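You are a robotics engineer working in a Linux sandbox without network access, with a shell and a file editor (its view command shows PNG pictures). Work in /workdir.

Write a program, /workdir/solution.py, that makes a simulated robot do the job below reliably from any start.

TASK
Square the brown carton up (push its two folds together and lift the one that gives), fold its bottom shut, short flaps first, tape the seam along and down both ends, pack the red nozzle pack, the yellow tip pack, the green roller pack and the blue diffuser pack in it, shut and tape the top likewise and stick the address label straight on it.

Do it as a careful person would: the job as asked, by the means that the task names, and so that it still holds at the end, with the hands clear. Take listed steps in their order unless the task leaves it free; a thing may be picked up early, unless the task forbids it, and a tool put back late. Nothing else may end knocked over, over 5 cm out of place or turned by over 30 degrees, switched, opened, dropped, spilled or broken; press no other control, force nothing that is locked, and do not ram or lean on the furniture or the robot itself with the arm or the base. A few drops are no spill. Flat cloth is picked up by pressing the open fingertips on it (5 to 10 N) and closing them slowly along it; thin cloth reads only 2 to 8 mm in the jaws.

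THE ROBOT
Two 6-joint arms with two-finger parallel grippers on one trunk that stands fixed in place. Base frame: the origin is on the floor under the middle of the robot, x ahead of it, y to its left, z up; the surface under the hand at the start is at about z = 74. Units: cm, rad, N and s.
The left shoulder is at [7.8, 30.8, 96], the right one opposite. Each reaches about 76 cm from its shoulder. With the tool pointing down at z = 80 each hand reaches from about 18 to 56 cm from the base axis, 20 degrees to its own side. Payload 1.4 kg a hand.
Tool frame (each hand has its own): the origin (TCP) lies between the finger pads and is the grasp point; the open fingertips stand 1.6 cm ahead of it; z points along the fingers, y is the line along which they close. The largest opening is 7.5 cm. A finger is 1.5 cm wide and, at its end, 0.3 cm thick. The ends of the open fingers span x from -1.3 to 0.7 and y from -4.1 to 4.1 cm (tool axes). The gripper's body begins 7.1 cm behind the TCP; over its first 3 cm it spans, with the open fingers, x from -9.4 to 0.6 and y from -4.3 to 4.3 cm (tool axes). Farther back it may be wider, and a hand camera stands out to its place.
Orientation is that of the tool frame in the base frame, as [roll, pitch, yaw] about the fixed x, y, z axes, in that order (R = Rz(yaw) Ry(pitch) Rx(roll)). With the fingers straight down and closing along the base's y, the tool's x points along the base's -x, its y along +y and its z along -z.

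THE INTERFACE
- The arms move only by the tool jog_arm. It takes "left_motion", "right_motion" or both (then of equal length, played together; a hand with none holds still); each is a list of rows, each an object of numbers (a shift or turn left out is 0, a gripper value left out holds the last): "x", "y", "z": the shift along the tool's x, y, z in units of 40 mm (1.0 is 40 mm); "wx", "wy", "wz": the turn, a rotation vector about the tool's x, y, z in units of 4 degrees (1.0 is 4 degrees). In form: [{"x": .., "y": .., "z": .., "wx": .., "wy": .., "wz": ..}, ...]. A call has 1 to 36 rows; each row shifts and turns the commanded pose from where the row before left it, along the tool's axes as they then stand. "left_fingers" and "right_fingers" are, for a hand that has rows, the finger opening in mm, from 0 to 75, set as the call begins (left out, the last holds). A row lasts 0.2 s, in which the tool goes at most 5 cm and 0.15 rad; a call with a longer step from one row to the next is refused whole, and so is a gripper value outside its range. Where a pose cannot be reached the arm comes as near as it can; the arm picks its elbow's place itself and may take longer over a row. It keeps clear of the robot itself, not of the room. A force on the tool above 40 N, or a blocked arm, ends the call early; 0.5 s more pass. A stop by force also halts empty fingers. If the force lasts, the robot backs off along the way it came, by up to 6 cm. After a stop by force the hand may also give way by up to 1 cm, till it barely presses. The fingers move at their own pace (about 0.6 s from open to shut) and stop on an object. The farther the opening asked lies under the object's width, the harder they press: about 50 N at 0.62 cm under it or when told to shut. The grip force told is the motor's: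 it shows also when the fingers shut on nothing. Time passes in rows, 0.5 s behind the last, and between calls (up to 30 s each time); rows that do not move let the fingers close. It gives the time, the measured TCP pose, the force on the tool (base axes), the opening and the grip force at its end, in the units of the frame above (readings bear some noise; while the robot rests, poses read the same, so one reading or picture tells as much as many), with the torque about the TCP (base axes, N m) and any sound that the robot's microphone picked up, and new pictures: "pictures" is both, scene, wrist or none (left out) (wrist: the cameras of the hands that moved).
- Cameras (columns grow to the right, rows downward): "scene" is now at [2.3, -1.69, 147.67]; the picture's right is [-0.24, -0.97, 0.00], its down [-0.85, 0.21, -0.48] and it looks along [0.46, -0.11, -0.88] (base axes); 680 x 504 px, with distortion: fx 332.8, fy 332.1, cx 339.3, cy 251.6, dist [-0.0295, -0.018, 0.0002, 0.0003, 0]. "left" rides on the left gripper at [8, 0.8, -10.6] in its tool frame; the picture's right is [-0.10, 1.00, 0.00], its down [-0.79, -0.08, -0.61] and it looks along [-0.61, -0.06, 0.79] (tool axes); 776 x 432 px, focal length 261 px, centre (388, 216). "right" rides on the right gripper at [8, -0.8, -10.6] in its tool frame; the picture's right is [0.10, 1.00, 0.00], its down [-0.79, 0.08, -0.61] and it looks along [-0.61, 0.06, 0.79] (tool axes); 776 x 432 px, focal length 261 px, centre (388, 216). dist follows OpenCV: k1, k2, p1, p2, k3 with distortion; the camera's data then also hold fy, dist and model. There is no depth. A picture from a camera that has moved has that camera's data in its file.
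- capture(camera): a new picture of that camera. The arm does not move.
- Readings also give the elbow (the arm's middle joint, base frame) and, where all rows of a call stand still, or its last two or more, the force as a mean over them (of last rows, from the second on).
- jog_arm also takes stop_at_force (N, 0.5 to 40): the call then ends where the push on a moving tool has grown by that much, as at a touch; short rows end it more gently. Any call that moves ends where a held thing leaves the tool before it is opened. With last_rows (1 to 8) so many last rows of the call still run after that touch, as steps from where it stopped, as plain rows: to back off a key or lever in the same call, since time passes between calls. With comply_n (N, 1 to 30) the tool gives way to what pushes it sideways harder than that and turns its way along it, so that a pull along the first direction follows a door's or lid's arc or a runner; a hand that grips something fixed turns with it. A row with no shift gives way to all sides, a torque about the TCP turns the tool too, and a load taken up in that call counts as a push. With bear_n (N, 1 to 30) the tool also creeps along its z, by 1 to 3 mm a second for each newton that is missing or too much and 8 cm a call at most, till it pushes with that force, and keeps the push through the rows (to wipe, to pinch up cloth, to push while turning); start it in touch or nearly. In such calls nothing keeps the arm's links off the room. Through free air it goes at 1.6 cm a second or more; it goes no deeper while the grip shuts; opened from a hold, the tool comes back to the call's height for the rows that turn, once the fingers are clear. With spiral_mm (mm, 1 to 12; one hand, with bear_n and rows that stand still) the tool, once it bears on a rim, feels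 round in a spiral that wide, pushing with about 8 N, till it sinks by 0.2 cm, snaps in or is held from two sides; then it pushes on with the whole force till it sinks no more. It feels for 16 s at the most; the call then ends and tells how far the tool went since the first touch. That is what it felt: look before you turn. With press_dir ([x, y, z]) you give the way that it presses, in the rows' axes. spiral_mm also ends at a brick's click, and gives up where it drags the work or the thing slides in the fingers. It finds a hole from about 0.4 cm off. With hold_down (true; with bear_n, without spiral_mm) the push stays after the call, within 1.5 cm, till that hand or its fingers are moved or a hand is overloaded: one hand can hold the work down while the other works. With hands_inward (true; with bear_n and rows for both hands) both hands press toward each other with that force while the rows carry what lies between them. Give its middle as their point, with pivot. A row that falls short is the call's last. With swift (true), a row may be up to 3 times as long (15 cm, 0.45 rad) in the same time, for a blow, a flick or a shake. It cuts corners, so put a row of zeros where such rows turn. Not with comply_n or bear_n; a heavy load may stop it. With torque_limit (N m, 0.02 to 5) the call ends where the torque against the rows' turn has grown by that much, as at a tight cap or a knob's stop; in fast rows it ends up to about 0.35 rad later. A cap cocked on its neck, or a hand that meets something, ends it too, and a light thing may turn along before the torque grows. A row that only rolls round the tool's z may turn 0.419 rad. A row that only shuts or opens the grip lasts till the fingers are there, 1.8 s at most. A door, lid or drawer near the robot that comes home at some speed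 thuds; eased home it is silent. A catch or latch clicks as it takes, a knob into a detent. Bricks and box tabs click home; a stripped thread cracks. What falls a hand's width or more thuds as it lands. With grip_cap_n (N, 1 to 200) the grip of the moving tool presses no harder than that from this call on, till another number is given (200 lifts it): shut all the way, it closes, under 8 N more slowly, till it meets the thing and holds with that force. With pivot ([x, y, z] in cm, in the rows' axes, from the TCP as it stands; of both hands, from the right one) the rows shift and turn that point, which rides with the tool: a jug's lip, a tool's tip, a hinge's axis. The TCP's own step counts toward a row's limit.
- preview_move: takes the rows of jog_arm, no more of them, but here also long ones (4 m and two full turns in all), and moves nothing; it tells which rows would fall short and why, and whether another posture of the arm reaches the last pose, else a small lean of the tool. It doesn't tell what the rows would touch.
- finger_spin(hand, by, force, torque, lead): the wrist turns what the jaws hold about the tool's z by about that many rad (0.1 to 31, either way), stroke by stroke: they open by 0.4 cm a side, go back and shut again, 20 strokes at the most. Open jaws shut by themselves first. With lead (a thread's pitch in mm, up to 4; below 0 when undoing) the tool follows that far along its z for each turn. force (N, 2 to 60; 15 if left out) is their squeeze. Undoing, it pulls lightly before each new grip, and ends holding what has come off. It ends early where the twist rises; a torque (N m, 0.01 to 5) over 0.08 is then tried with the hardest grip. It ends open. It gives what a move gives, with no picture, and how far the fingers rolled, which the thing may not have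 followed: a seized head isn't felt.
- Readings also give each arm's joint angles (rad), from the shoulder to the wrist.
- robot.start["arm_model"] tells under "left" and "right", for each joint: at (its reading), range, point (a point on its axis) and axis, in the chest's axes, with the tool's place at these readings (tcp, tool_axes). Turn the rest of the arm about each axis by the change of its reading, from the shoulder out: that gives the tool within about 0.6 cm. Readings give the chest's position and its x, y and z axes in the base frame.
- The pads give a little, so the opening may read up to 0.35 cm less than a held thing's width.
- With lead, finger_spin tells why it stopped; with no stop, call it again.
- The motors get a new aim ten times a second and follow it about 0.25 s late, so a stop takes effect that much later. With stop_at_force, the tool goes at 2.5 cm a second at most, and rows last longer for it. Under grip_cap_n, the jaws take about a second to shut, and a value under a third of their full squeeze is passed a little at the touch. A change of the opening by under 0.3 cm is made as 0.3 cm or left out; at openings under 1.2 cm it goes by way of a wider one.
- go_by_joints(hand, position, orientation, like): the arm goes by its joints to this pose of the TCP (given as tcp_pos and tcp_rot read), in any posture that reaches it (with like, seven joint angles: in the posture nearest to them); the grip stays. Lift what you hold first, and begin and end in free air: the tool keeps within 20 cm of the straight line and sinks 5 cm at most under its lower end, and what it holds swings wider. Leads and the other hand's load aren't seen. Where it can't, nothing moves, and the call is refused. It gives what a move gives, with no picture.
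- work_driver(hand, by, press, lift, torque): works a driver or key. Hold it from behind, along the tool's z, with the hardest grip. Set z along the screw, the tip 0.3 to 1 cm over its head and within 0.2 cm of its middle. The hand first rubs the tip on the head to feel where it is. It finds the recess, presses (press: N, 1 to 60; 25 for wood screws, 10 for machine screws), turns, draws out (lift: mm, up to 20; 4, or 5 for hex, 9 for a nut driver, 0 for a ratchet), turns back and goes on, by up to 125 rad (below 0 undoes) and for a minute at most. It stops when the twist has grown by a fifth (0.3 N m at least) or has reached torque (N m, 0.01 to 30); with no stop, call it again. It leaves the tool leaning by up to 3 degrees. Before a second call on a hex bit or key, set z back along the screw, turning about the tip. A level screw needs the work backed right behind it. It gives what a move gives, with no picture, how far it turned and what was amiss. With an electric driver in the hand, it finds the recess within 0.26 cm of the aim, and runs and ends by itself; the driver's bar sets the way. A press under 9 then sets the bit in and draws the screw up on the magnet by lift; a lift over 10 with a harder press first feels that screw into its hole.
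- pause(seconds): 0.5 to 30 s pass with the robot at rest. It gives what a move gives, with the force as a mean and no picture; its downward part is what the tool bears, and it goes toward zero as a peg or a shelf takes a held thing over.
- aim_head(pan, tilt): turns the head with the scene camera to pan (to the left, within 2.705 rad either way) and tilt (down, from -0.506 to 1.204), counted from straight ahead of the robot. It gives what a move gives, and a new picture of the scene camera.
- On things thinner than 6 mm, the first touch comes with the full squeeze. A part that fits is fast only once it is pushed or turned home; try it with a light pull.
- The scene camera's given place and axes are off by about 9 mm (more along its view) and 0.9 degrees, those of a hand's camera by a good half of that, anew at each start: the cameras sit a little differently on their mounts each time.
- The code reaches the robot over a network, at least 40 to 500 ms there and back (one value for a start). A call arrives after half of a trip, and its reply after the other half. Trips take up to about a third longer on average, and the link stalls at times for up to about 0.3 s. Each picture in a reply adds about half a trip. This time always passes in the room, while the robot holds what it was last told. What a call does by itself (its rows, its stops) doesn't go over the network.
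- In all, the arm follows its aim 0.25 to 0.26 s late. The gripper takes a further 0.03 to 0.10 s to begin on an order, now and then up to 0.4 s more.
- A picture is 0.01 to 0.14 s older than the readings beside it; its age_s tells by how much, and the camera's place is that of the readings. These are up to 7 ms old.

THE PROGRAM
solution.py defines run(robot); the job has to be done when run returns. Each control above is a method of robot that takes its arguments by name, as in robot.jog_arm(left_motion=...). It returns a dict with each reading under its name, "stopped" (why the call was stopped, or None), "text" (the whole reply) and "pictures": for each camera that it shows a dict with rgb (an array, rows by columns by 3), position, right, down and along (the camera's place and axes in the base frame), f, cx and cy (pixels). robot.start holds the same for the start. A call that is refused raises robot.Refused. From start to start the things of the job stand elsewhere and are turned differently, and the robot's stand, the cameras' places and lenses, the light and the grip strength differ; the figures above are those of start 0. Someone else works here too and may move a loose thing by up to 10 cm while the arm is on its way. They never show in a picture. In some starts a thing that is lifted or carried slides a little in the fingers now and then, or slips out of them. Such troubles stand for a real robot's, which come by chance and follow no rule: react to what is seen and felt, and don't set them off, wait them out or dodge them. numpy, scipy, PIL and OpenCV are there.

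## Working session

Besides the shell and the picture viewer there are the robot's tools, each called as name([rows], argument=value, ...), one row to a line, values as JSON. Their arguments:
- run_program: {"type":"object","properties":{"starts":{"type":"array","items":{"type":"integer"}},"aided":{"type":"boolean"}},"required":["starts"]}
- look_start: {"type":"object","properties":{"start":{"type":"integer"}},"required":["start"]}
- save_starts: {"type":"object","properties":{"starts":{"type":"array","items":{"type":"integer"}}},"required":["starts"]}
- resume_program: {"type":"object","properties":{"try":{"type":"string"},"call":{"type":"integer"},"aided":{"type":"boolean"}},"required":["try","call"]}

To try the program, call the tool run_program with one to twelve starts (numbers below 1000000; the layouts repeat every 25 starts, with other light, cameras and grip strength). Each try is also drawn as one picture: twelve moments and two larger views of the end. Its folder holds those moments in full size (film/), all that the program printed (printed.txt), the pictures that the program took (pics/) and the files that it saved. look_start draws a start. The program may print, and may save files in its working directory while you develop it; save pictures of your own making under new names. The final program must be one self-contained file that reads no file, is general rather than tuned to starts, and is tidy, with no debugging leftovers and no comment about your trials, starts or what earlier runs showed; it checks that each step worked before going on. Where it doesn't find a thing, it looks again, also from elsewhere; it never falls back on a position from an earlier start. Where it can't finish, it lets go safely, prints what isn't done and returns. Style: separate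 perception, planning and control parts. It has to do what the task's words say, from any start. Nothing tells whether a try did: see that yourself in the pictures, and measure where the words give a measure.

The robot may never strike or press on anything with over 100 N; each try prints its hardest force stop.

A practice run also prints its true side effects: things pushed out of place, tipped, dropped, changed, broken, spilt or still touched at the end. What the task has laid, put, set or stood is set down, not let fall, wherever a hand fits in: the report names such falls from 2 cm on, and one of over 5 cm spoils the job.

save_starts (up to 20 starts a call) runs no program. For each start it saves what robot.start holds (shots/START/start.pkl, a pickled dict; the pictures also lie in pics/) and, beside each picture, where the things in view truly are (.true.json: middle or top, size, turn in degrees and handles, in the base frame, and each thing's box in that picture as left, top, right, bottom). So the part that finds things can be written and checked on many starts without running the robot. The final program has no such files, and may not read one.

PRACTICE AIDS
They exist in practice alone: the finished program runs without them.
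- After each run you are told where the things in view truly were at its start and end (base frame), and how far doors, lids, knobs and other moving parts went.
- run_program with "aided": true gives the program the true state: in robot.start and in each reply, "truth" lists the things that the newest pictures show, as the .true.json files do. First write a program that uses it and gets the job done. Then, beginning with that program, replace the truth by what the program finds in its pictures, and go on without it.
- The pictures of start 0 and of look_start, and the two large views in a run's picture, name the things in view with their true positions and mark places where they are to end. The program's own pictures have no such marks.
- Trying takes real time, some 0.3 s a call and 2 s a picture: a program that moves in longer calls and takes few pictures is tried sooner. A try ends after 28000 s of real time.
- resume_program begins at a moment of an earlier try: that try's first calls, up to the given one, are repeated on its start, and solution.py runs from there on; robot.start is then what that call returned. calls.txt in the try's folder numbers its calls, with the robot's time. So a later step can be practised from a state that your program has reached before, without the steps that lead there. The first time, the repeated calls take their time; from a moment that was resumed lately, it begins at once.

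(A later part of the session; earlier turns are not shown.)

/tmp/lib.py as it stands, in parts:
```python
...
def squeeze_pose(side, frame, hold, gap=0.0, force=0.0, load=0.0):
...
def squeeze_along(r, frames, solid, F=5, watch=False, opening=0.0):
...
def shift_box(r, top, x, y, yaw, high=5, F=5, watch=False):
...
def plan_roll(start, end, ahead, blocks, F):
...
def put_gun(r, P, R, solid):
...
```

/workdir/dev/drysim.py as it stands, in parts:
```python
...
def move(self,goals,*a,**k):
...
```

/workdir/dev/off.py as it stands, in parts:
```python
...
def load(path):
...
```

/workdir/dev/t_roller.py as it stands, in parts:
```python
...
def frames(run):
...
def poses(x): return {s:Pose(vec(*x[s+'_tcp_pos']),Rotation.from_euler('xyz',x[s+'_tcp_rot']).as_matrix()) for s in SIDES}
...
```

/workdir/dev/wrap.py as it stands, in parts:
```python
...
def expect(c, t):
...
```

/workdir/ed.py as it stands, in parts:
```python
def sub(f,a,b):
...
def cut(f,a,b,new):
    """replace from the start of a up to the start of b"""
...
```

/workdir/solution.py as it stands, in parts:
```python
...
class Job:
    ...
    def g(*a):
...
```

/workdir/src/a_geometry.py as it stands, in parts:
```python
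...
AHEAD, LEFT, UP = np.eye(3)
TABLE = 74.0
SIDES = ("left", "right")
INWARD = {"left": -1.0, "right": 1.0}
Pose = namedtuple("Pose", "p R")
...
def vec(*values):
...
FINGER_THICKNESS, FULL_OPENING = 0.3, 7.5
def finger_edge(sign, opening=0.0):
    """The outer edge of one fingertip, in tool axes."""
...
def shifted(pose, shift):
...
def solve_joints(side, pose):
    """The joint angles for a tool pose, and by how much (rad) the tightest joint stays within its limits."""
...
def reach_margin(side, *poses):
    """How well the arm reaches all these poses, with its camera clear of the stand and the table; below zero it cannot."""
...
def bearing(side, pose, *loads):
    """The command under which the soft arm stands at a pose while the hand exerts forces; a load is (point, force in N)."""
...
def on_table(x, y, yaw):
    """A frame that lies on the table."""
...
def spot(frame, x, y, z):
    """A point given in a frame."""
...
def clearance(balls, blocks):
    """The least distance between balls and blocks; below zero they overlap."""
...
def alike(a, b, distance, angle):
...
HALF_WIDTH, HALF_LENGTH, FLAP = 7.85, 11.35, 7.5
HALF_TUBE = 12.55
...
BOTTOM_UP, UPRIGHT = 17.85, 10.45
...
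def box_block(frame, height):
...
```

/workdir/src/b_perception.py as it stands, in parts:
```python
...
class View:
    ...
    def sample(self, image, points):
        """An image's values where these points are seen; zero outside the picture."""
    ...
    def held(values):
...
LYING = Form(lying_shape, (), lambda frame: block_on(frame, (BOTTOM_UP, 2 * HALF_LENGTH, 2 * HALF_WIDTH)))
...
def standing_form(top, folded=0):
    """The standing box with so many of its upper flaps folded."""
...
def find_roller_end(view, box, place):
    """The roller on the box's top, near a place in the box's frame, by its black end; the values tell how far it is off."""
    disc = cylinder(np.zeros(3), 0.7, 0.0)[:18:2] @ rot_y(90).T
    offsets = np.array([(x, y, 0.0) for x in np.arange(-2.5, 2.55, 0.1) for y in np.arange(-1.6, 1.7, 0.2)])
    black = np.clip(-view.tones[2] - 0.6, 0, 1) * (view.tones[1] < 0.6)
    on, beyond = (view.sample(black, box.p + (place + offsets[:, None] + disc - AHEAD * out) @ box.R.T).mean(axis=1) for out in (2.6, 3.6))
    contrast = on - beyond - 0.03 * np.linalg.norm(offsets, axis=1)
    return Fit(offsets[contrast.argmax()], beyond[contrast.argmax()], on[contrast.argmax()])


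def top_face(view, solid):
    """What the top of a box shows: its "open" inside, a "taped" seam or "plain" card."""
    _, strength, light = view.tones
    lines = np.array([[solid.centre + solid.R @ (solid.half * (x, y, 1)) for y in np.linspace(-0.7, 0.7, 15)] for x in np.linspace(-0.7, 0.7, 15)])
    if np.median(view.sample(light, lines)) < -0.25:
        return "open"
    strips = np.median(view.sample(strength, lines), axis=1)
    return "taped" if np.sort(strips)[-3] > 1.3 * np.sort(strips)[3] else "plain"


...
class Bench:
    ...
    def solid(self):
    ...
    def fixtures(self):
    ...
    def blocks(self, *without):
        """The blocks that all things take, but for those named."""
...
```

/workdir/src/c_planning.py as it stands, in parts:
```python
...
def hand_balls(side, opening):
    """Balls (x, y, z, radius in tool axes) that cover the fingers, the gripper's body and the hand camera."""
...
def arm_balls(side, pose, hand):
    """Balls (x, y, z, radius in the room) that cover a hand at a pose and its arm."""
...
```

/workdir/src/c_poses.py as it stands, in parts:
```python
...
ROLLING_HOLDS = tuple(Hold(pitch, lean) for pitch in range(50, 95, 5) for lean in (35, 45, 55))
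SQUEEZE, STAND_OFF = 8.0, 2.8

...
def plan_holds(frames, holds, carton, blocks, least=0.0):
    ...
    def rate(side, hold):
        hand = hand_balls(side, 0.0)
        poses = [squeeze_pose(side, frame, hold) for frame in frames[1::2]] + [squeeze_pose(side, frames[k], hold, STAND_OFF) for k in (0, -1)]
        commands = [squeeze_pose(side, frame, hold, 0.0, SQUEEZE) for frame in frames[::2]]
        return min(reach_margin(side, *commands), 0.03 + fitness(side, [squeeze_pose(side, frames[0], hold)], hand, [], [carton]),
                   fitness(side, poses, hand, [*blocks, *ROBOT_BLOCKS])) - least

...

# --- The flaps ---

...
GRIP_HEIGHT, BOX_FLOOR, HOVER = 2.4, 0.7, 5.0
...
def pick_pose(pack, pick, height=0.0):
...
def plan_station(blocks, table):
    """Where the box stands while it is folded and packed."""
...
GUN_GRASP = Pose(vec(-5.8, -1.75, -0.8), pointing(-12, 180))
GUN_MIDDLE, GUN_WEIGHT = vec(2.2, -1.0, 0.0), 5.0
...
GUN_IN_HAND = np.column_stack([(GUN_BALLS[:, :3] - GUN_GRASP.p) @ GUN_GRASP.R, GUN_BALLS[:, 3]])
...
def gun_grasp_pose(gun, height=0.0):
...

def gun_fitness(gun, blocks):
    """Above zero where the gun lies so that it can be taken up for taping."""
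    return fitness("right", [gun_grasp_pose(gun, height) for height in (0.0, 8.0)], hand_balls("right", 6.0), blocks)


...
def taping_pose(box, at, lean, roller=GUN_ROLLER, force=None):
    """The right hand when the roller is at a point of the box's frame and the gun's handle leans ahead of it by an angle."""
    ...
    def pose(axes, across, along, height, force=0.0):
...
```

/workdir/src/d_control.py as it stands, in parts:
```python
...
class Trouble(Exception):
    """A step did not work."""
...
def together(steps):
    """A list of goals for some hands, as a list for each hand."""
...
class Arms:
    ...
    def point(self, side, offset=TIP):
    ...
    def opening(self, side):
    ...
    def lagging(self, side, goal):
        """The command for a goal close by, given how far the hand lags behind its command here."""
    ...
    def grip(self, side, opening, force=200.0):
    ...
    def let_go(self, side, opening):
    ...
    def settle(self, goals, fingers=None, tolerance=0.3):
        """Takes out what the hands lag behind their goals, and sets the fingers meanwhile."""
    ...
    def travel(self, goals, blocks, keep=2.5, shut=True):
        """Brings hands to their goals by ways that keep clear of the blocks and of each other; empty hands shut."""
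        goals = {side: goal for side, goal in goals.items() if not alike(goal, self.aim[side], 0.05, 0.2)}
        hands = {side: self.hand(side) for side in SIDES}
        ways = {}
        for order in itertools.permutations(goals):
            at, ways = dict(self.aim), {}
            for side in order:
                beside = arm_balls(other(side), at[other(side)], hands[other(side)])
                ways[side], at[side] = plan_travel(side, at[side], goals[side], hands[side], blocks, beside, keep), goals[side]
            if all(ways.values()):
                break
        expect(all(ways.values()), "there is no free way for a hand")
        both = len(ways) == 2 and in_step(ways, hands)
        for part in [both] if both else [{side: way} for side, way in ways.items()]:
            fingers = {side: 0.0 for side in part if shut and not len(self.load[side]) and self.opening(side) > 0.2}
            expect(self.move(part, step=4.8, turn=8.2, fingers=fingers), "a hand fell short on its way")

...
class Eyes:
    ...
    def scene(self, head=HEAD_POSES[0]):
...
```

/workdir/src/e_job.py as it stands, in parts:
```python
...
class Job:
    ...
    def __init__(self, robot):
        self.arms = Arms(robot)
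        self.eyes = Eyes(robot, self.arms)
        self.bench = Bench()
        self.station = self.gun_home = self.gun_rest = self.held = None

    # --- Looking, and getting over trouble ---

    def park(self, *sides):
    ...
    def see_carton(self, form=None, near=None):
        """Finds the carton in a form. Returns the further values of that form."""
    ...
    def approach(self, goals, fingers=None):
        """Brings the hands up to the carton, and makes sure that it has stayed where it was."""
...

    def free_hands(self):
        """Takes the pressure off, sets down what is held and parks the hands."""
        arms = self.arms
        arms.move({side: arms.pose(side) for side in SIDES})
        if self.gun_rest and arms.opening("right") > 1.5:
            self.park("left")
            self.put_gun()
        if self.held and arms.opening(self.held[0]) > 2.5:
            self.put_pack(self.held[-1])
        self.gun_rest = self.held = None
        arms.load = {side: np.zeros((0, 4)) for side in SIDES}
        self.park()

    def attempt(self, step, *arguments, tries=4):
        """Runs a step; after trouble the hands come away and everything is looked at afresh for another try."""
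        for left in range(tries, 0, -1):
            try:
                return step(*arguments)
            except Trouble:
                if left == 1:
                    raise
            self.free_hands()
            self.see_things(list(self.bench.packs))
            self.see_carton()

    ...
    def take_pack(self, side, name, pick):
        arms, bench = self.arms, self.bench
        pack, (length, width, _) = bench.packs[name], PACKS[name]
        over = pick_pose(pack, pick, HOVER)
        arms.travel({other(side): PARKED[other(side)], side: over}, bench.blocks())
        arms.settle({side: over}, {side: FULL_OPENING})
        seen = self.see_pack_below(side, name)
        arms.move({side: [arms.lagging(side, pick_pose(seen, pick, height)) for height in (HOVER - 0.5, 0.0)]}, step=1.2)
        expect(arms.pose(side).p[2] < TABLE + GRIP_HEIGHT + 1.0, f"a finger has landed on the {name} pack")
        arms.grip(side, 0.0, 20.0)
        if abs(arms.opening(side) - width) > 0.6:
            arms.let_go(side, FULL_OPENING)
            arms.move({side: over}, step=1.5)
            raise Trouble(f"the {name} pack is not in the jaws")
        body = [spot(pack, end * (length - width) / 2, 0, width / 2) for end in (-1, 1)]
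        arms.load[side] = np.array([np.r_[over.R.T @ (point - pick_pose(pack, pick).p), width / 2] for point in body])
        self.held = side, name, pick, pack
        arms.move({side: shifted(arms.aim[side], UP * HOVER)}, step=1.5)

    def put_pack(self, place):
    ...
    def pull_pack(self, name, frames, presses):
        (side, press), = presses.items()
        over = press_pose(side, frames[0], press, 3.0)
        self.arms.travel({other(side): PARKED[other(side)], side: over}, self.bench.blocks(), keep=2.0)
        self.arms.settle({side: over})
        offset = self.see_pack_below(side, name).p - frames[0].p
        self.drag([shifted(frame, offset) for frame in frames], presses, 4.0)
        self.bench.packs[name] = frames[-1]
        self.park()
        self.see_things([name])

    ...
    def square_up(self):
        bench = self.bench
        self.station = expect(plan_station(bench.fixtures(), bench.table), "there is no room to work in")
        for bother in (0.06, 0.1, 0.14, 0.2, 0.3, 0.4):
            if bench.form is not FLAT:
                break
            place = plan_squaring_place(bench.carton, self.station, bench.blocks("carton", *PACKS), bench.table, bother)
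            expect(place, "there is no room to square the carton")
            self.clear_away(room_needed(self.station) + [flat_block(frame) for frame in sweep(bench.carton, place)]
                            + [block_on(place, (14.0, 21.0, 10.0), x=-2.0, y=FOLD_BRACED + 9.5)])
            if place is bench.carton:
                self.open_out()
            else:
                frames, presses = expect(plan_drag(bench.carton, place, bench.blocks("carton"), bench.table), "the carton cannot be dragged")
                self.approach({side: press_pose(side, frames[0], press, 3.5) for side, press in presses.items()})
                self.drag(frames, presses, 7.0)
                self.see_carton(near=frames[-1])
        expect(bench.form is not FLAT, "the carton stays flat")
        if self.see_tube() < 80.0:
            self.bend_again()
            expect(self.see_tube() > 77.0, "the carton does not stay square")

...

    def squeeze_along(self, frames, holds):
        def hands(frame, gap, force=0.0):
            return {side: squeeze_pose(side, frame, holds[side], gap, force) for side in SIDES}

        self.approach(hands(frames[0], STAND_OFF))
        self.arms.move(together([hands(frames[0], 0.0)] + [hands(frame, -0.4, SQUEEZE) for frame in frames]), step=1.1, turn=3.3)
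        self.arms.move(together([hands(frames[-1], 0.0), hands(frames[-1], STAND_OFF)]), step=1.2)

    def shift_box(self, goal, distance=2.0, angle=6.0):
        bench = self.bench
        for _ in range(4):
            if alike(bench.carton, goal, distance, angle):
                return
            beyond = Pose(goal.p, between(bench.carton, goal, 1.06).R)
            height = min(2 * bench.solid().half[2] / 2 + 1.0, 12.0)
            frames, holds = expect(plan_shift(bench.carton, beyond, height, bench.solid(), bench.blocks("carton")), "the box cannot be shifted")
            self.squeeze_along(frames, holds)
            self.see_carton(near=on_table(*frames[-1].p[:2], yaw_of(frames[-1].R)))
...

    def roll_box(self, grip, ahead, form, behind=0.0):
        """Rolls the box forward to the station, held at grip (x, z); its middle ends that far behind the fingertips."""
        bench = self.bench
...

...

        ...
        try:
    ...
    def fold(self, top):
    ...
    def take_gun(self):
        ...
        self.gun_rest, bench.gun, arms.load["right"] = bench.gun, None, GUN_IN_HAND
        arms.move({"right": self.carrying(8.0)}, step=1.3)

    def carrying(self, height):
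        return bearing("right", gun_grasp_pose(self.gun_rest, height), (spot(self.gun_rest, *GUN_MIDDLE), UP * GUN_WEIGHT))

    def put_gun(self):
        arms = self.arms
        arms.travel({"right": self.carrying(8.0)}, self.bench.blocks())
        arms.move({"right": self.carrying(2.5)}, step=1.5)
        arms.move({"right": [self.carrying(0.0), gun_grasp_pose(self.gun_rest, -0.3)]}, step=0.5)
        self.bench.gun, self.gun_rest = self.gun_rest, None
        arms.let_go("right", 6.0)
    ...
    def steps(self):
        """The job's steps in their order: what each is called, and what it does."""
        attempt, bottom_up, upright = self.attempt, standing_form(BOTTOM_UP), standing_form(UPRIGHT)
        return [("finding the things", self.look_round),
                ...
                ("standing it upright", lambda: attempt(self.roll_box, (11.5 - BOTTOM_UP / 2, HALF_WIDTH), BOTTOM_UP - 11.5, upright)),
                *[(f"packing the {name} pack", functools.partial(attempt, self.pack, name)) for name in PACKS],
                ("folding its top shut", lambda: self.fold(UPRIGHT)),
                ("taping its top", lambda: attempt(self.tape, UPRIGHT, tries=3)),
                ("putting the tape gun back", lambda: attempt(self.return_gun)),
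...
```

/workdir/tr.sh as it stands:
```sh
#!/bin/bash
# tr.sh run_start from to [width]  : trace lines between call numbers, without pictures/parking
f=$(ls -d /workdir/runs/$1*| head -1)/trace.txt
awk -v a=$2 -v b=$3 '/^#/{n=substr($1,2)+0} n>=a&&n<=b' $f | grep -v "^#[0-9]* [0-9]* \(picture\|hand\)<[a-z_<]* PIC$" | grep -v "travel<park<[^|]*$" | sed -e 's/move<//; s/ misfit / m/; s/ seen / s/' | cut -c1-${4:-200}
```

```bash
cd /workdir/dev; cat > t_g.py <<'EOF'
from t_roller import *
import sys
run=sys.argv[1]; a,b=int(sys.argv[2]),int(sys.argv[3])
d=glob.glob(f'/workdir/runs/{run}*')[0]; L=pickle.load(open(d+'/log.pkl','rb')); T={}
for n,name,ch,x,aim in L:
    for t in x.get('truth') or []: T[t['name']]=t
    if a<=n<=b and 'right_tcp_pos' in x:
        p,R=poses(x)['right']; Rg=R@GUN_GRASP.R.T; g=T['red tape gun']; c=vec(*g['centre']); h=vec(*g['handles'][0])
        seen=any('gun' in t['name'] for t in x.get('truth') or [])
        print(n,ch[:22],seen,'centre in read gun frame',Rg.T@(c-p)+GUN_GRASP.p,'handle',Rg.T@(h-p)+GUN_GRASP.p,'grip',x['right_grasp_force'],x['right_finger_gap'],'m %.2f'%solve_joints('right',Pose(p,R))[1], 'aimlag',aim['right'][0]-p)
EOF
python3 t_g.py 075_start1 117 133; python3 t_g.py 075_start2 120 140;  python3 t_g.py 075_start3 120 140
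```

```text
117 move<take_gun<tape True centre in read gun frame [0.05 0.27 0.07] handle [-9.36 -1.48  0.07] grip 0.0 6.01 m 0.17 aimlag [-0.06 -0.01  6.49]
118 move<grip<take_gun<tap True centre in read gun frame [-0.06 -0.19  0.16] handle [-9.31 -2.24  0.18] grip 51.9 2.21 m 0.17 aimlag [-0.09 -0.13 -0.39]
119 move<take_gun<tape True centre in read gun frame [-0.05 -0.17 -0.28] handle [-9.43 -2.01  0.01] grip 51.7 2.18 m 0.10 aimlag [-0.3   0.1  -8.75]
121 move<travel<tape True centre in read gun frame [-0.33 -0.73  0.07] handle [-9.57 -3.06  0.77] grip 51.9 2.18 m 0.24 aimlag [-15.84 -33.02 -25.66]
122 move<travel<tape True centre in read gun frame [-5.34 -1.2  -0.26] handle [-14.14  -4.59   1.28] grip 51.8 2.18 m 0.01 aimlag [-0.91 -6.25 13.25]
123 move<go<tape True centre in read gun frame [-2.3  -0.87 -0.  ] handle [-11.32  -3.71   1.12] grip 52.2 2.18 m 0.01 aimlag [0.27 0.28 4.11]
125 move<travel<hold_flaps True centre in read gun frame [ 0.74 -0.91  0.41] handle [-8.46 -3.19  1.2 ] grip 51.8 2.18 m 0.01 aimlag [0.22 0.26 4.33]
126 move<settle<hold_flaps True centre in read gun frame [ 0.76 -0.92  0.42] handle [-8.45 -3.18  1.19] grip 52.4 2.18 m 0.01 aimlag [0.22 0.26 4.31]
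127 move<hold_flaps<tape True centre in read gun frame [ 0.69 -1.01  0.49] handle [-8.54 -3.19  1.2 ] grip 52.0 2.18 m 0.01 aimlag [0.22 0.25 4.3 ]
128 move<hold_flaps<tape True centre in read gun frame [ 0.7  -1.02  0.48] handle [-8.53 -3.2   1.2 ] grip 52.0 2.18 m 0.01 aimlag [0.22 0.26 4.29]
129 move<hold_flaps<tape True centre in read gun frame [ 0.71 -1.01  0.48] handle [-8.49 -3.27  1.26] grip 52.1 2.18 m 0.01 aimlag [0.22 0.26 4.28]
130 move<grip<hold_flaps<t True centre in read gun frame [ 0.75 -0.99  0.49] handle [-8.45 -3.24  1.28] grip 52.0 2.18 m 0.01 aimlag [0.22 0.24 4.24]
131 move<go<tape_first_end True centre in read gun frame [ 4.29 -1.21  1.05] handle [-5.09 -2.81  1.27] grip 51.7 2.18 m 0.47 aimlag [ 4.79 -1.    4.95]
132 move<free_hands True centre in read gun frame [ 0.44 -0.4   0.01] handle [-8.79 -2.62  0.79] grip 52.0 2.18 m 0.50 aimlag [0.81 0.28 3.13]
133 move<free_hands True centre in read gun frame [ 0.2  -0.37 -0.04] handle [-9.01 -2.64  0.77] grip 51.6 2.18 m 0.51 aimlag [0.09 0.01 0.22]
120 move<settle<tow_gun<ta True centre in read gun frame [-16.41  -3.12  -9.35] handle [-8.54 -1.99 -4.06] grip 50.9 2.18 m 0.29 aimlag [-1.05  0.19 -0.87]
121 move<settle<tow_gun<ta True centre in read gun frame [-16.45  -3.03  -9.3 ] handle [-8.64 -1.85 -4.03] grip 51.8 2.18 m 0.31 aimlag [-2.04  0.23 -1.61]
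122 move<settle<tow_gun<ta True centre in read gun frame [-16.53  -3.    -9.28] handle [-8.6  -1.86 -4.07] grip 51.4 2.18 m 0.31 aimlag [-2.71  0.4  -2.45]
123 move<tow_gun<take_gun< True centre in read gun frame [-16.03  -3.1   -9.24] handle [-8.15 -1.97 -3.95] grip 51.3 2.18 m 0.31 aimlag [-3.92  0.37 -3.34]
124 move<grip<tow_gun<take True centre in read gun frame [-16.2   -2.73  -9.4 ] handle [-8.41 -1.71 -4.08] grip 0.2 4.98 m 0.31 aimlag [-0.04 -0.19 -0.08]
125 move<tow_gun<take_gun< True centre in read gun frame [-13.86  -2.63 -13.07] handle [-6.05 -1.61 -7.77] grip 0.1 4.98 m 0.23 aimlag [ 0.13 -0.22 -4.48]
126 move<travel<park<tow_g True centre in read gun frame [-19.76 -29.96 -29.2 ] handle [-20.74 -20.53 -29.52] grip 39.2 0.0 m 0.37 aimlag [ 26.24 -11.46 -14.93]
128 move<travel<reach_for_ True centre in read gun frame [-0.14  0.21 -7.13] handle [-9.47 -1.56 -7.13] grip 39.2 0.0 m 0.11 aimlag [-33.14   7.58  14.77]
129 move<settle<reach_for_ True centre in read gun frame [ 0.09 -0.24 -6.34] handle [-9.22 -2.08 -6.33] grip 0.0 5.97 m 0.10 aimlag [ 0.27 -0.16  0.67]
130 move<settle<reach_for_ True centre in read gun frame [-0.2   0.27 -7.44] handle [-9.52 -1.56 -7.41] grip 0.0 5.97 m 0.10 aimlag [-0.28  0.13 -0.56]
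131 move<settle<reach_for_ True centre in read gun frame [-0.03  0.12 -7.27] handle [-9.35 -1.68 -7.25] grip 0.1 5.97 m 0.11 aimlag [ 0.16 -0.05  0.28]
133 move<take_gun<tape True centre in read gun frame [ 0.03  0.23 -0.35] handle [-9.29 -1.58 -0.33] grip 0.4 5.98 m 0.11 aimlag [-0.    0.13  6.77]
134 move<grip<take_gun<tap True centre in read gun frame [ 0.12 -0.68 -0.35] handle [-9.33 -1.7  -0.32] grip 51.0 2.18 m 0.11 aimlag [ 0.16 -0.06 -0.48]
135 move<take_gun<tape True centre in read gun frame [ 0.13 -0.57 -0.64] handle [-9.32 -1.59 -0.46] grip 51.4 2.18 m 0.11 aimlag [-0.19  0.04 -8.38]
137 move<travel<tape True centre in read gun frame [ 0.27 -0.92 -0.12] handle [-9.27 -1.83 -0.47] grip 50.9 2.18 m 0.40 aimlag [ -8.91 -31.04 -25.33]
138 move<travel<tape True centre in read gun frame [ 0.44 -0.82  0.2 ] handle [-9.02 -1.84 -0.36] grip 50.7 2.18 m 0.27 aimlag [-1.62 -6.    6.91]
139 move<go<tape True centre in read gun frame [ 0.51 -0.89  0.17] handle [-8.95 -1.9  -0.41] grip 50.8 2.18 m 0.27 aimlag [0.2  0.09 3.12]
120 move<settle<reach_for_ True centre in read gun frame [-0.1  -0.25 -7.05] handle [-9.5  -1.97 -7.06] grip 0.2 6.0 m 0.27 aimlag [-0.07 -0.04 -0.06]
122 move<take_gun<tape True centre in read gun frame [ 0.04 -0.07 -0.38] handle [-9.35 -1.81 -0.37] grip 0.0 6.0 m 0.33 aimlag [0.1  0.35 6.32]
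123 move<grip<take_gun<tap True centre in read gun frame [-0.08  1.55 -0.36] handle [-9.27 -0.92 -0.39] grip 53.5 2.17 m 0.32 aimlag [-0.22  0.58 -0.77]
124 move<take_gun<tape True centre in read gun frame [-0.16  1.68 -0.5 ] handle [-9.31 -0.99 -0.56] grip 53.1 2.17 m 0.25 aimlag [-0.12  0.42 -8.56]
126 move<travel<tape True centre in read gun frame [ 0.27  1.02 -0.56] handle [-8.98 -0.99 -1.2 ] grip 52.5 2.17 m 0.33 aimlag [-16.9  -35.23 -25.39]
127 move<travel<tape True centre in read gun frame [ 0.17  0.94 -0.51] handle [-9.1  -1.16 -1.19] grip 53.0 2.17 m 0.15 aimlag [-1.47 -6.    7.  ]
128 move<go<tape True centre in read gun frame [ 0.2   0.94 -0.52] handle [-9.07 -1.16 -1.2 ] grip 52.9 2.17 m 0.15 aimlag [-0.02  0.16  3.11]
130 move<travel<hold_flaps True centre in read gun frame [ 0.12  0.9  -0.52] handle [-9.06 -1.17 -1.21] grip 53.0 2.17 m 0.15 aimlag [-0.03  0.17  3.1 ]
131 move<settle<hold_flaps True centre in read gun frame [ 0.11  0.9  -0.51] handle [-9.07 -1.16 -1.2 ] grip 53.2 2.17 m 0.15 aimlag [-0.03  0.16  3.11]
132 move<settle<hold_flaps True centre in read gun frame [ 0.11  0.9  -0.51] handle [-9.07 -1.16 -1.2 ] grip 52.7 2.17 m 0.15 aimlag [-0.03  0.16  3.11]
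133 move<hold_flaps<tape True centre in read gun frame [ 0.11  0.89 -0.51] handle [-9.07 -1.17 -1.19] grip 53.3 2.17 m 0.15 aimlag [-0.04  0.16  3.11]
134 move<hold_flaps<tape True centre in read gun frame [ 0.11  0.89 -0.5 ] handle [-9.07 -1.17 -1.19] grip 53.5 2.17 m 0.15 aimlag [-0.04  0.16  3.11]
135 move<hold_flaps<tape True centre in read gun frame [ 0.13  0.81 -0.45] handle [-9.06 -1.22 -1.28] grip 53.4 2.17 m 0.15 aimlag [-0.04  0.16  3.11]
136 move<grip<hold_flaps<t True centre in read gun frame [ 0.13  0.81 -0.45] handle [-9.07 -1.17 -1.19] grip 52.6 2.17 m 0.15 aimlag [-0.04  0.16  3.11]
137 move<go<tape_first_end True centre in read gun frame [ 0.19  1.03 -0.44] handle [-9.08 -1.08 -1.12] grip 53.1 2.17 m 0.49 aimlag [ 3.24 -2.36  6.19]
138 move<go<tape_first_end True centre in read gun frame [ 0.14  0.93 -0.42] handle [-9.15 -1.09 -1.15] grip 53.2 2.17 m 0.49 aimlag [0.   0.25 3.57]
139 move<go<tape_first_end True centre in read gun frame [-0.12  1.39 -0.28] handle [-9.36 -0.83 -0.98] grip 52.8 2.17 m 0.49 aimlag [ 2.32 -1.25  3.72]
140 move<go<tape_first_end True centre in read gun frame [ 0.02  1.36 -0.25] handle [-9.24 -0.84 -0.99] grip 53.5 2.17 m 0.53 aimlag [-2.07  1.7   1.54]
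```

```bash
cd /workdir; ./tr.sh 075_start2 136 170 210; ./tr.sh 075_start3 129 140 200
```

```text
    find_carton  [45.1 -6.3 53.4 89.4 92.8 57.6 45.1] m0.02 s0.96
#137 341 travel<tape R[63.7 -26.4 112.5] F[-5 1 -6] g2.2 | gun=[64.7 -26.4 106.4],80,t100 | carton leaflet=[89.7 -26.7 87.3],-88,t0
#138 342 travel<tape R[65.5 -20.4 108.7] F[-11 1 -7] g2.2 | gun=[64.9 -21.1 102.4],151,t87
#139 343 go<tape R[65.6 -20.5 108.8] F[-2 1 -5] g2.2
    find_roller  [-1.5  0.5  0.1  6. ] m0.09 s0.83
#141 350 travel<hold_flaps<tape L[41.8 -3.8 99.4] F[-1 2 0] g0.0 | bT=-0
#142 351 settle<hold_flaps<tape L[41.9 -4. 99.5] F[0 0 0] g7.5 | C=[40.5 -9.7 86.6],-43,t90
#143 354 hold_flaps<tape L[40.6 -3.7 95. ] F[0 -1 5] g7.5 | C=[40.8 -8.7 86.6],-44,t90 | fB=56
#144 355 hold_flaps<tape L[40.5 -4.2 94.7] F[0 0 0] g7.5 STOPPED stopped in row 5 (left hand): the force on the tool passed its limit at 40 N (the readings are from after the stop); the commanded pose is now th
TROUBLE a move was stopped: stopped in row 5 (left hand): the force on the tool passed its limit at 40 N (the readings are from after the stop); the commanded pose is now the measured one @ send < <genexpr>
#145 357 free_hands L[40.4 -4.2 94.6] F[0 0 1] g7.5 R[64.2 -21. 100.9] F[3 0 -3] g2.2 | gun=[62. -21.6 94.8],165,t77
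#146 362 travel<park<free_hands L[22.5 52.4 100.7] F[4 2 6] g0.3 | C=[25.2 52.7 88.3],53,t84 | fB=14 | th=87 | lT=4
#147 370 travel<put_gun<free_hands R[50.2 -57.1 83.1] F[-7 6 -4] g2.2 | gun=[54.7 -53.3 83.1],26,t5
#148 371 put_gun<free_hands R[50.1 -57.2 78.1] F[-1 1 -3] g2.2 | gun=[54.7 -53.3 78.1],26,t4
#149 374 put_gun<free_hands R[50.6 -57.6 76.4] F[2 -2 4] g2.2 | gun=[55.3 -53.6 76.9],26,t0
#150 376 grip<let_go<put_gun R[51.2 -58.8 76.4] F[0 -2 5] g6.0
#151 377 put_gun<free_hands R[49.1 -57.2 80.8] F[-6 4 0] g6.0
#152 381 travel<park<free_hands R[18.2 -49.5 99.5] F[2 -2 2] g0.0 | rT=7
    find_gun  [ 55.5 -53.6  25.6] m0.03 s0.97
    find_label  [68.1  3.  12.5] m0.01 s0.98
    find_pack red [41.5 37.   3.6] m0.00 s0.94
    find_pack yellow [40.9 27.6  0.8] m0.01 s0.95
    find_pack green [46.  19.2 -0.4] m0.04 s0.86
    find_pack blue [ 57.7  11.1 159.6] m0.03 s0.86
    find_carton  None m1.00 s0.00
    find_carton  None m1.00 s0.00
    find_carton  None m1.00 s0.00
TROUBLE the carton is not sas it should be @ see_carton < attempt
#158 387 free_hands L[22.6 52.6 101.4] F[2 2 -1] g0.3 R[16.6 -48.7 101.1] F[1 -1 1] g0.0 | C=[24.8 53.2 88.9],54,t83
#159 388 travel<park<free_hands L[21.9 51.9 100.6] F[0 -1 4] g0.3 R[18.2 -49.3 99.4] F[0 1 0] g0.0 | C=[24. 52.6 88.3],54,t79 | fB=17
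FAILED taping its bottom: the carton is not sas it should be
    find_roller  [ 0.3 -0.8 -5.9 -2.5] m0.06 s0.82
#130 380 travel<hold_flaps<tape L[40.8 -6.1 99.5] F[-3 4 -3] g0.0
#131 382 settle<hold_flaps<tape L[40.7 -5.9 99. ] F[0 0 0] g7.5
#132 383 settle<hold_flaps<tape L[40.8 -5.8 99.1] F[-1 0 -1] g7.5
#133 386 hold_flaps<tape L[40.3 -5.1 95. ] F[-2 4 4] g7.5 | bB=65 | fB=74 | bT=0
#134 388 hold_flaps<tape L[40.1 -4.9 93.5] F[-1 2 12] g7.5 | bB=85 | fB=90
#135 391 hold_flaps<tape L[39.8 -4.9 93. ] F[-2 2 22] g7.5 | C=[39.9 -14.7 86.6],-33,t90
#136 393 grip<hold_flaps<tape L[39.5 -5.5 92.9] F[-2 1 21] g4.1 | bB=90
#137 395 go<tape_first_end<tape R[62.4 -18.3 105.5] F[4 -2 -4] g2.2 | gun=[63.6 -19.5 99.1],176,t85
#138 396 go<tape_first_end<tape R[62.4 -18.1 105.6] F[-2 -1 -6] g2.2
#139 399 go<tape_first_end<tape R[60. -16.5 105.7] F[-2 -3 -6] g2.2 | gun=[61.3 -17.9 99.5],173,t85
#140 401 go<tape_first_end<tape R[59.3 -16.1 106.1] F[10 -4 -4] g2.2 | gun=[60.8 -17.6 99.8],179,t86
```

```bash
cd /workdir; ls runs/075_start2/ runs/075_start2/film; ls runs/082_start3/film; python3 -c "
import cv2
im=cv2.imread('runs/082_start3/film/'+sorted(__import__('os').listdir('runs/082_start3/film'))[2]); print(im.shape)"; ./sc.py 082_start3 film 2 1.0 - 1 3 6 8
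```

```text
runs/075_start2/:
calls.txt
film
film.png
log.pkl
pics
printed.txt
solution.py
states.pkl
trace.txt

runs/075_start2/film:
00_0s.png
01_13s.png
02_61s.png
03_114s.png
04_145s.png
05_173s.png
06_245s.png
07_269s.png
08_320s.png
09_343s.png
10_381s.png
11_388s.png
00_0s.png
01_55s.png
02_96s.png
03_171s.png
04_300s.png
05_398s.png
06_415s.png
07_438s.png
08_450s.png
09_467s.png
10_474s.png
11_483s.png
(400, 640, 3)Traceback (most recent call last):
  File "/workdir/./sc.py", line 5, in <module>
    d=glob.glob('/workdir/runs/%03d_*'%int(sys.argv[1]))[0]
                                       ~~~^^^^^^^^^^^^^
ValueError: invalid literal for int() with base 10: '082_start3'
```

View /workdir/v/m.png

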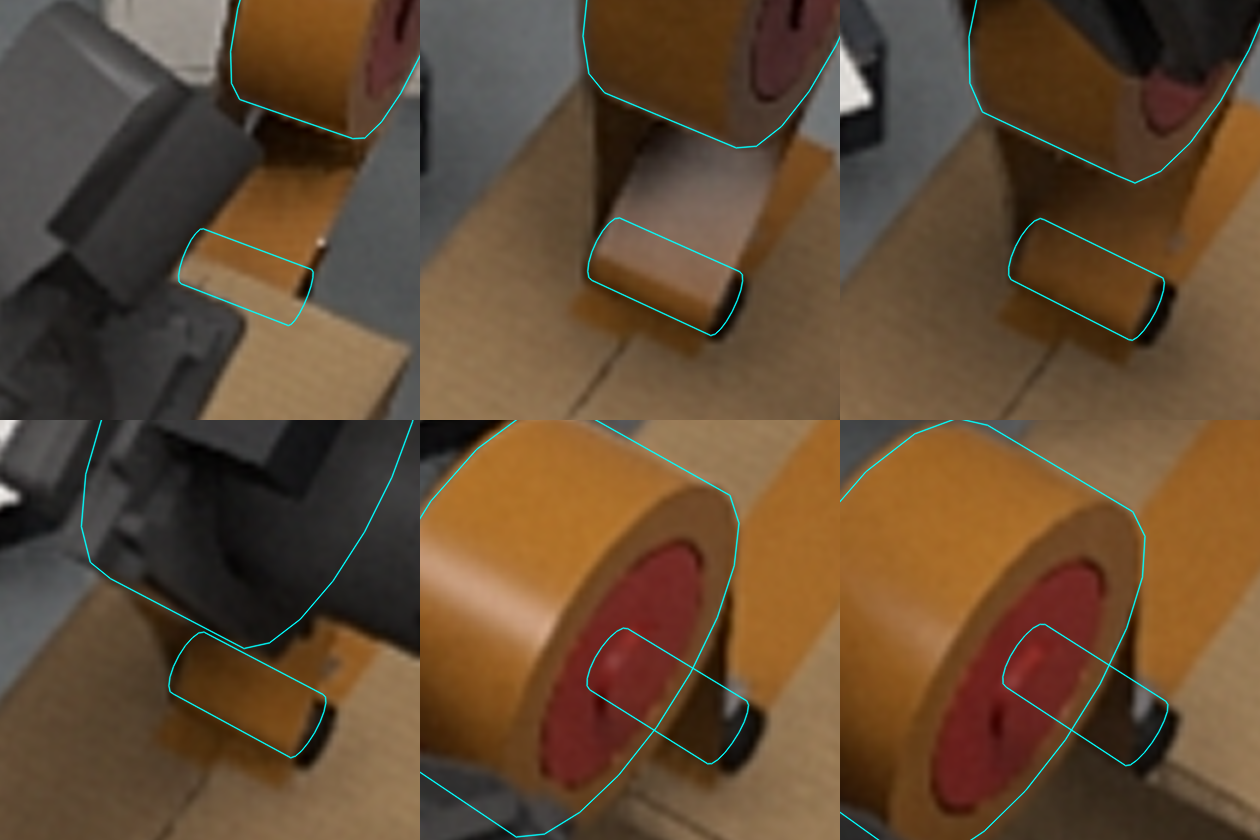

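```bash
cd /workdir; ./sc.py 82 film 2 1.0 - 3 5 6 8
```

```text
(no output)
```

View /workdir/v/m.png

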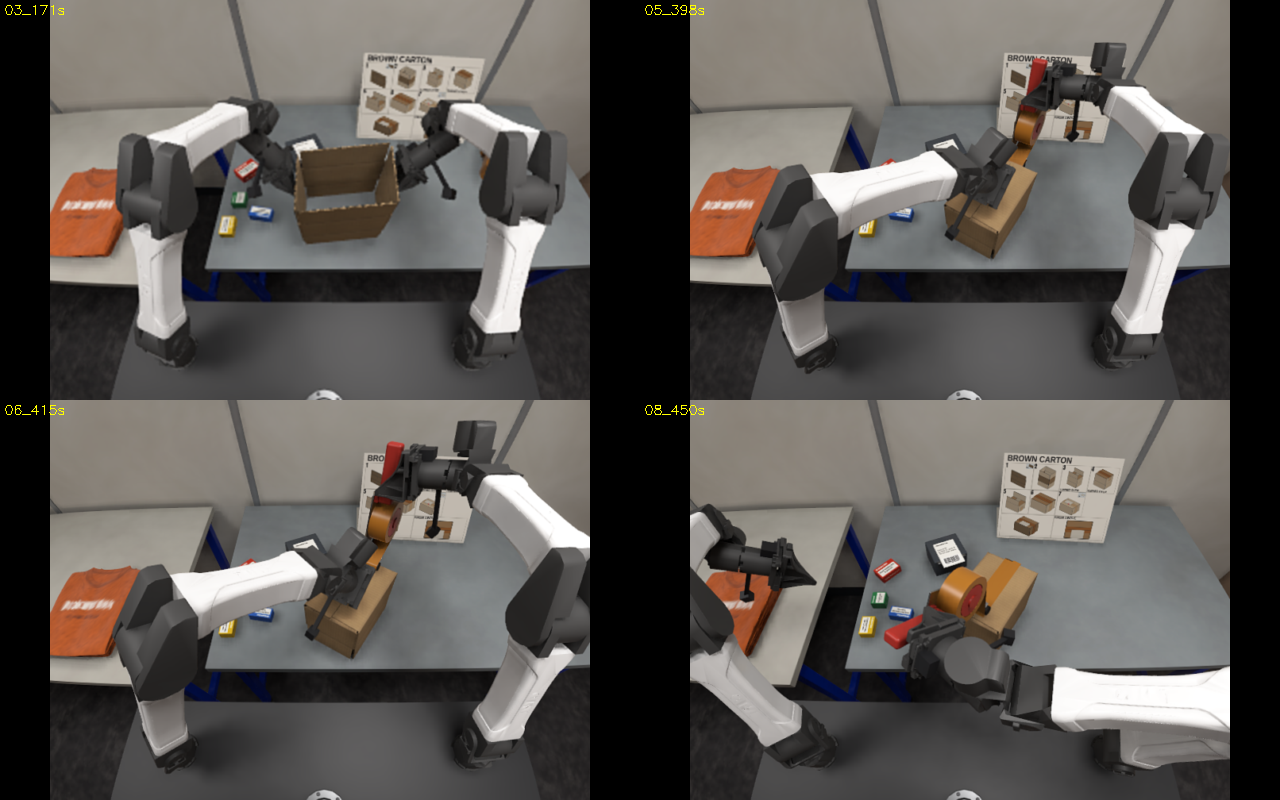

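```bash
cd /workdir; cat ed.py; cp -r src src_bak2; python3 - <<'EOF'
from ed import sub,cut
# perception
sub('b','''    strips = np.median(view.sample(strength, lines), axis=1)
    return "taped" if np.sort(strips)[-3] > 1.3 * np.sort(strips)[3] else "plain"''','''    strips = np.median(view.sample(strength, lines), axis=1)
    return "taped" if np.sort(strips[3:-3])[-3] > 1.3 * np.median(strips) else "plain"''')
sub('b','for out in (2.6, 3.6))','for out in (2.8, 3.8))')
# travel: shut only when clear
sub('d','''            fingers = {side: 0.0 for side in part if shut and not len(self.load[side]) and self.opening(side) > 0.2}''',
'''            fingers = {side: 0.0 for side in part if shut and not len(self.load[side]) and self.opening(side) > 0.2
                       and clearance(arm_balls(side, self.pose(side), hands[side]), blocks) > 0.5}''')
cut('e','    def free_hands(self):','    def attempt(self','''    def free_hands(self, tries=3):
        """Takes the pressure off, sets down what is held and parks the hands."""
        arms = self.arms
        try:
            if self.gun_rest and arms.opening("right") < 1.5 or self.held and arms.opening(self.held[0]) < 2.5:
                self.gun_rest = self.held = None
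                arms.load = {side: np.zeros((0, 4)) for side in SIDES}
            arms.move({"left": arms.pose("left"), "right": carrying(arms.pose("right")) if self.gun_rest else arms.pose("right")})
            for side in SIDES:
                if not len(arms.load[side]) and 0.6 < arms.opening(side) < 6.5:
                    arms.grip(side, arms.opening(side) + 1.0)
            if self.gun_rest:
                self.park("left")
                self.put_gun()
            if self.held:
                self.put_pack(self.held[-1])
            self.park()
        except Trouble:
            if tries == 1:
                raise
            self.free_hands(tries - 1)

''')
# take_pack
cut('e','''        arms.move({side: [arms.lagging(side, pick_pose(seen, pick, height))''','''        body = [spot(pack''','''        arms.move({side: [arms.lagging(side, pick_pose(seen, pick, height)) for height in (HOVER - 0.5, 0.0)]}, step=1.2)
        if arms.pose(side).p[2] > TABLE + GRIP_HEIGHT + 0.5:
            arms.move({side: shifted(arms.aim[side], UP * (TABLE + GRIP_HEIGHT - arms.pose(side).p[2]))})
        down = arms.pose(side).p[2] < TABLE + GRIP_HEIGHT + 1.0
        if down:
            arms.grip(side, 0.0, 20.0)
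        if abs(arms.opening(side) - width) > 0.6:
            arms.let_go(side, FULL_OPENING)
            arms.move({side: shifted(arms.aim[side], UP * (HOVER + 1.0))}, step=1.5)
            raise Trouble(f"the {name} pack is not in the jaws")
''')
sub('e','''        down = arms.pose(side).p[2] < TABLE + GRIP_HEIGHT + 1.0
        if down:
''','''        if arms.pose(side).p[2] < TABLE + GRIP_HEIGHT + 1.0:
''')
sub('e','''        self.arms.settle({side: over})
        offset''','''        self.arms.settle({side: over})
        offset''')
# squeeze / roll
cut('e','    def squeeze_along(self','    def shift_box(self','''    def squeeze_along(self, frames, holds, easing=()):
        """Leads the box through frames between two fingertips; through the last frames the squeeze eases by factors."""
        arms = self.arms

        def hands(frame, gap, effort=0.0):
            return {side: squeeze_pose(side, frame, holds[side], gap, self.squeeze * effort) for side in SIDES}

        self.approach(hands(frames[0], STAND_OFF))
        arms.move(together([hands(frames[0], 0.0), hands(frames[0], 0.0, 1.0)]), step=1.1)
        left, right = (arms.point(side, finger_edge(INWARD[side])) for side in SIDES)
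        gap = float(np.clip((left - right) @ frames[0].R @ LEFT / 2 - HALF_LENGTH, -1.0, 1.0))
        efforts = [1.0] * (len(frames) - len(easing)) + list(easing)
        arms.move(together([hands(frame, gap, effort) for frame, effort in zip(frames, efforts)]), step=1.1, turn=3.3)
        arms.move(together([hands(frames[-1], gap), hands(frames[-1], STAND_OFF)]), step=1.2)

''')
cut('e','    def roll_box(self','    # --- The flaps ---','''    def roll_box(self, grip, ahead, form, face, behind=0.0):
        """Rolls the box forward to the station, held at grip (x, z); its middle ends that far behind the fingertips."""
        bench = self.bench

        def plan():
            start = Pose(vec(*bench.solid().centre[:2], TABLE + grip[1]) + bench.carton.R @ AHEAD * grip[0], bench.carton.R)
            return plan_roll(start, self.station, ahead, bench.solid(), bench.blocks("carton"))

        way = plan() if alike(bench.carton, self.station, 14.0, 25.0) else None
        if not way:
            self.shift_box(self.station)
            way = expect(plan(), "the box cannot be rolled")
        before = bench.form, bench.carton
        try:
            self.squeeze_along(*way, easing=(0.7, 0.45, 0.2))
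        except Trouble:
            self.free_hands()
        try:
            self.see_carton(form, shifted(self.station, -AHEAD * behind))
            expect(top_face(self.eyes.scene(), bench.solid()) == face, "the box has not rolled")
        except Trouble:
            bench.form, bench.carton = before
            raise

    def stand_bottom_up(self):
        self.square_up()
        self.roll_box((-3.0, HALF_WIDTH + 0.5), HALF_TUBE + 3.0, standing_form(BOTTOM_UP), "open")

    def lay_over(self):
        self.squeeze = FIRM_SQUEEZE
        self.roll_box((0.0, 11.5), HALF_WIDTH, LYING, "plain", 11.5 - BOTTOM_UP / 2)

    def stand_upright(self):
        self.roll_box((11.5 - BOTTOM_UP / 2, HALF_WIDTH), BOTTOM_UP - 11.5, standing_form(UPRIGHT), "open")

''')
sub('e','''        self.station = self.gun_home = self.gun_rest = self.held = None
''','''        self.station = self.gun_home = self.gun_rest = self.held = None
        self.squeeze = LIGHT_SQUEEZE
''')
sub('p','SQUEEZE, STAND_OFF = 8.0, 2.8','LIGHT_SQUEEZE, FIRM_SQUEEZE, STAND_OFF = 5.5, 8.0, 2.8')
sub('p','hold, 0.0, SQUEEZE) for','hold, 0.0, FIRM_SQUEEZE) for')
cut('e','''        attempt, bottom_up, upright =''','''                *[(f"packing the''','''        attempt = self.attempt
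        return [("finding the things", self.look_round),
                ("squaring the carton up", lambda: attempt(self.square_up, tries=6)),
                ("standing it bottom up", lambda: attempt(self.stand_bottom_up)),
                ("folding its bottom shut", lambda: self.fold(BOTTOM_UP)),
                ("taping its bottom", lambda: attempt(self.tape, BOTTOM_UP)),
                ("laying it over", lambda: attempt(self.lay_over)),
                ("standing it upright", lambda: attempt(self.stand_upright)),
''')
sub('e','lambda: attempt(self.tape, UPRIGHT, tries=3)','lambda: attempt(self.tape, UPRIGHT)')
sub('e','''        self.station = expect(plan_station(bench.fixtures(), bench.table), "there is no room to work in")
''','''        self.station = self.station or expect(plan_station(bench.fixtures(), bench.table), "there is no room to work in")
''')
# gun carrying
cut('e','    def carrying(self, height):','    def put_gun(self):','')
sub('e','arms.move({"right": self.carrying(8.0)}, step=1.3)','arms.move({"right": carrying(gun_grasp_pose(self.gun_rest, 8.0))}, step=1.3)')
cut('e','''        arms.travel({"right": self.carrying(8.0)}''','''        self.bench.gun, self.gun_rest = self.gun_rest, None''','''        high, low, down = (carrying(gun_grasp_pose(self.gun_rest, height)) for height in (8.0, 2.5, 0.0))
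        arms.travel({"right": high}, self.bench.blocks())
        arms.move({"right": low}, step=1.5)
        arms.move({"right": [down, gun_grasp_pose(self.gun_rest, -0.3)]}, step=0.5)
''')
sub('p','''def gun_fitness(gun, blocks):''','''def carrying(pose):
    """The command under which the right hand stands at a pose with the gun's weight in it."""
    return bearing("right", pose, (spot(pose, *(GUN_MIDDLE - GUN_GRASP.p) @ GUN_GRASP.R), UP * GUN_WEIGHT))


def gun_fitness(gun, blocks):''')
EOF
cd dev; python3 - <<'EOF'
from lib import *
box=on_table(47,-8,55); top=BOTTOM_UP
hand=np.vstack([hand_balls('right',2.6),GUN_IN_HAND])
for at,lean in (((0,-18.5,top-3),-10),((0,-17,top+1),0),((0,-17.5,top-1),0),((0,-17.5,top-2),-3),((0,-14.55,top-5),-10),((0,-12.55,top-5),-10),((0,-12.55,top+1),-10)):
    p=taping_pose(box,at,lean); q=taping_pose(box,at,lean,force=(0,0))
    print(at,lean,'reach %.2f'%reach_margin('right',q),'clear %.1f %.1f'%(clearance(arm_balls('right',p,hand),[box_block(box,top+4.5)]),clearance(arm_balls('right',p,hand),[box_block(box,top)])))
EOF
```

```text
def sub(f,a,b):
    f="/workdir/src/"+{"a":"a_geometry","b":"b_perception","c":"c_planning","p":"c_poses","d":"d_control","e":"e_job"}[f]+".py"
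    t=open(f).read(); assert t.count(a)==1,(f,a,t.count(a)); open(f,"w").write(t.replace(a,b))
def cut(f,a,b,new):
    """replace from the start of a up to the start of b"""
    f="/workdir/src/"+{"a":"a_geometry","b":"b_perception","c":"c_planning","p":"c_poses","d":"d_control","e":"e_job"}[f]+".py"
    t=open(f).read(); assert t.count(a)==1,(f,a,t.count(a)); i=t.index(a); j=t.index(b,i+1) if b else len(t); open(f,"w").write(t[:i]+new+t[j:])
(0, -18.5, 14.850000000000001) -10 reach 0.03 clear 5.9 5.9
(0, -17, 18.85) 0 reach 0.22 clear 4.3 4.4
(0, -17.5, 16.85) 0 reach 0.28 clear 4.9 4.9
(0, -17.5, 15.850000000000001) -3 reach 0.24 clear 4.9 4.9
(0, -14.55, 12.850000000000001) -10 reach 0.36 clear 1.9 1.9
(0, -12.55, 12.850000000000001) -10 reach 0.49 clear -0.1 -0.1
(0, -12.55, 18.85) -10 reach 0.24 clear -0.1 0.3
```

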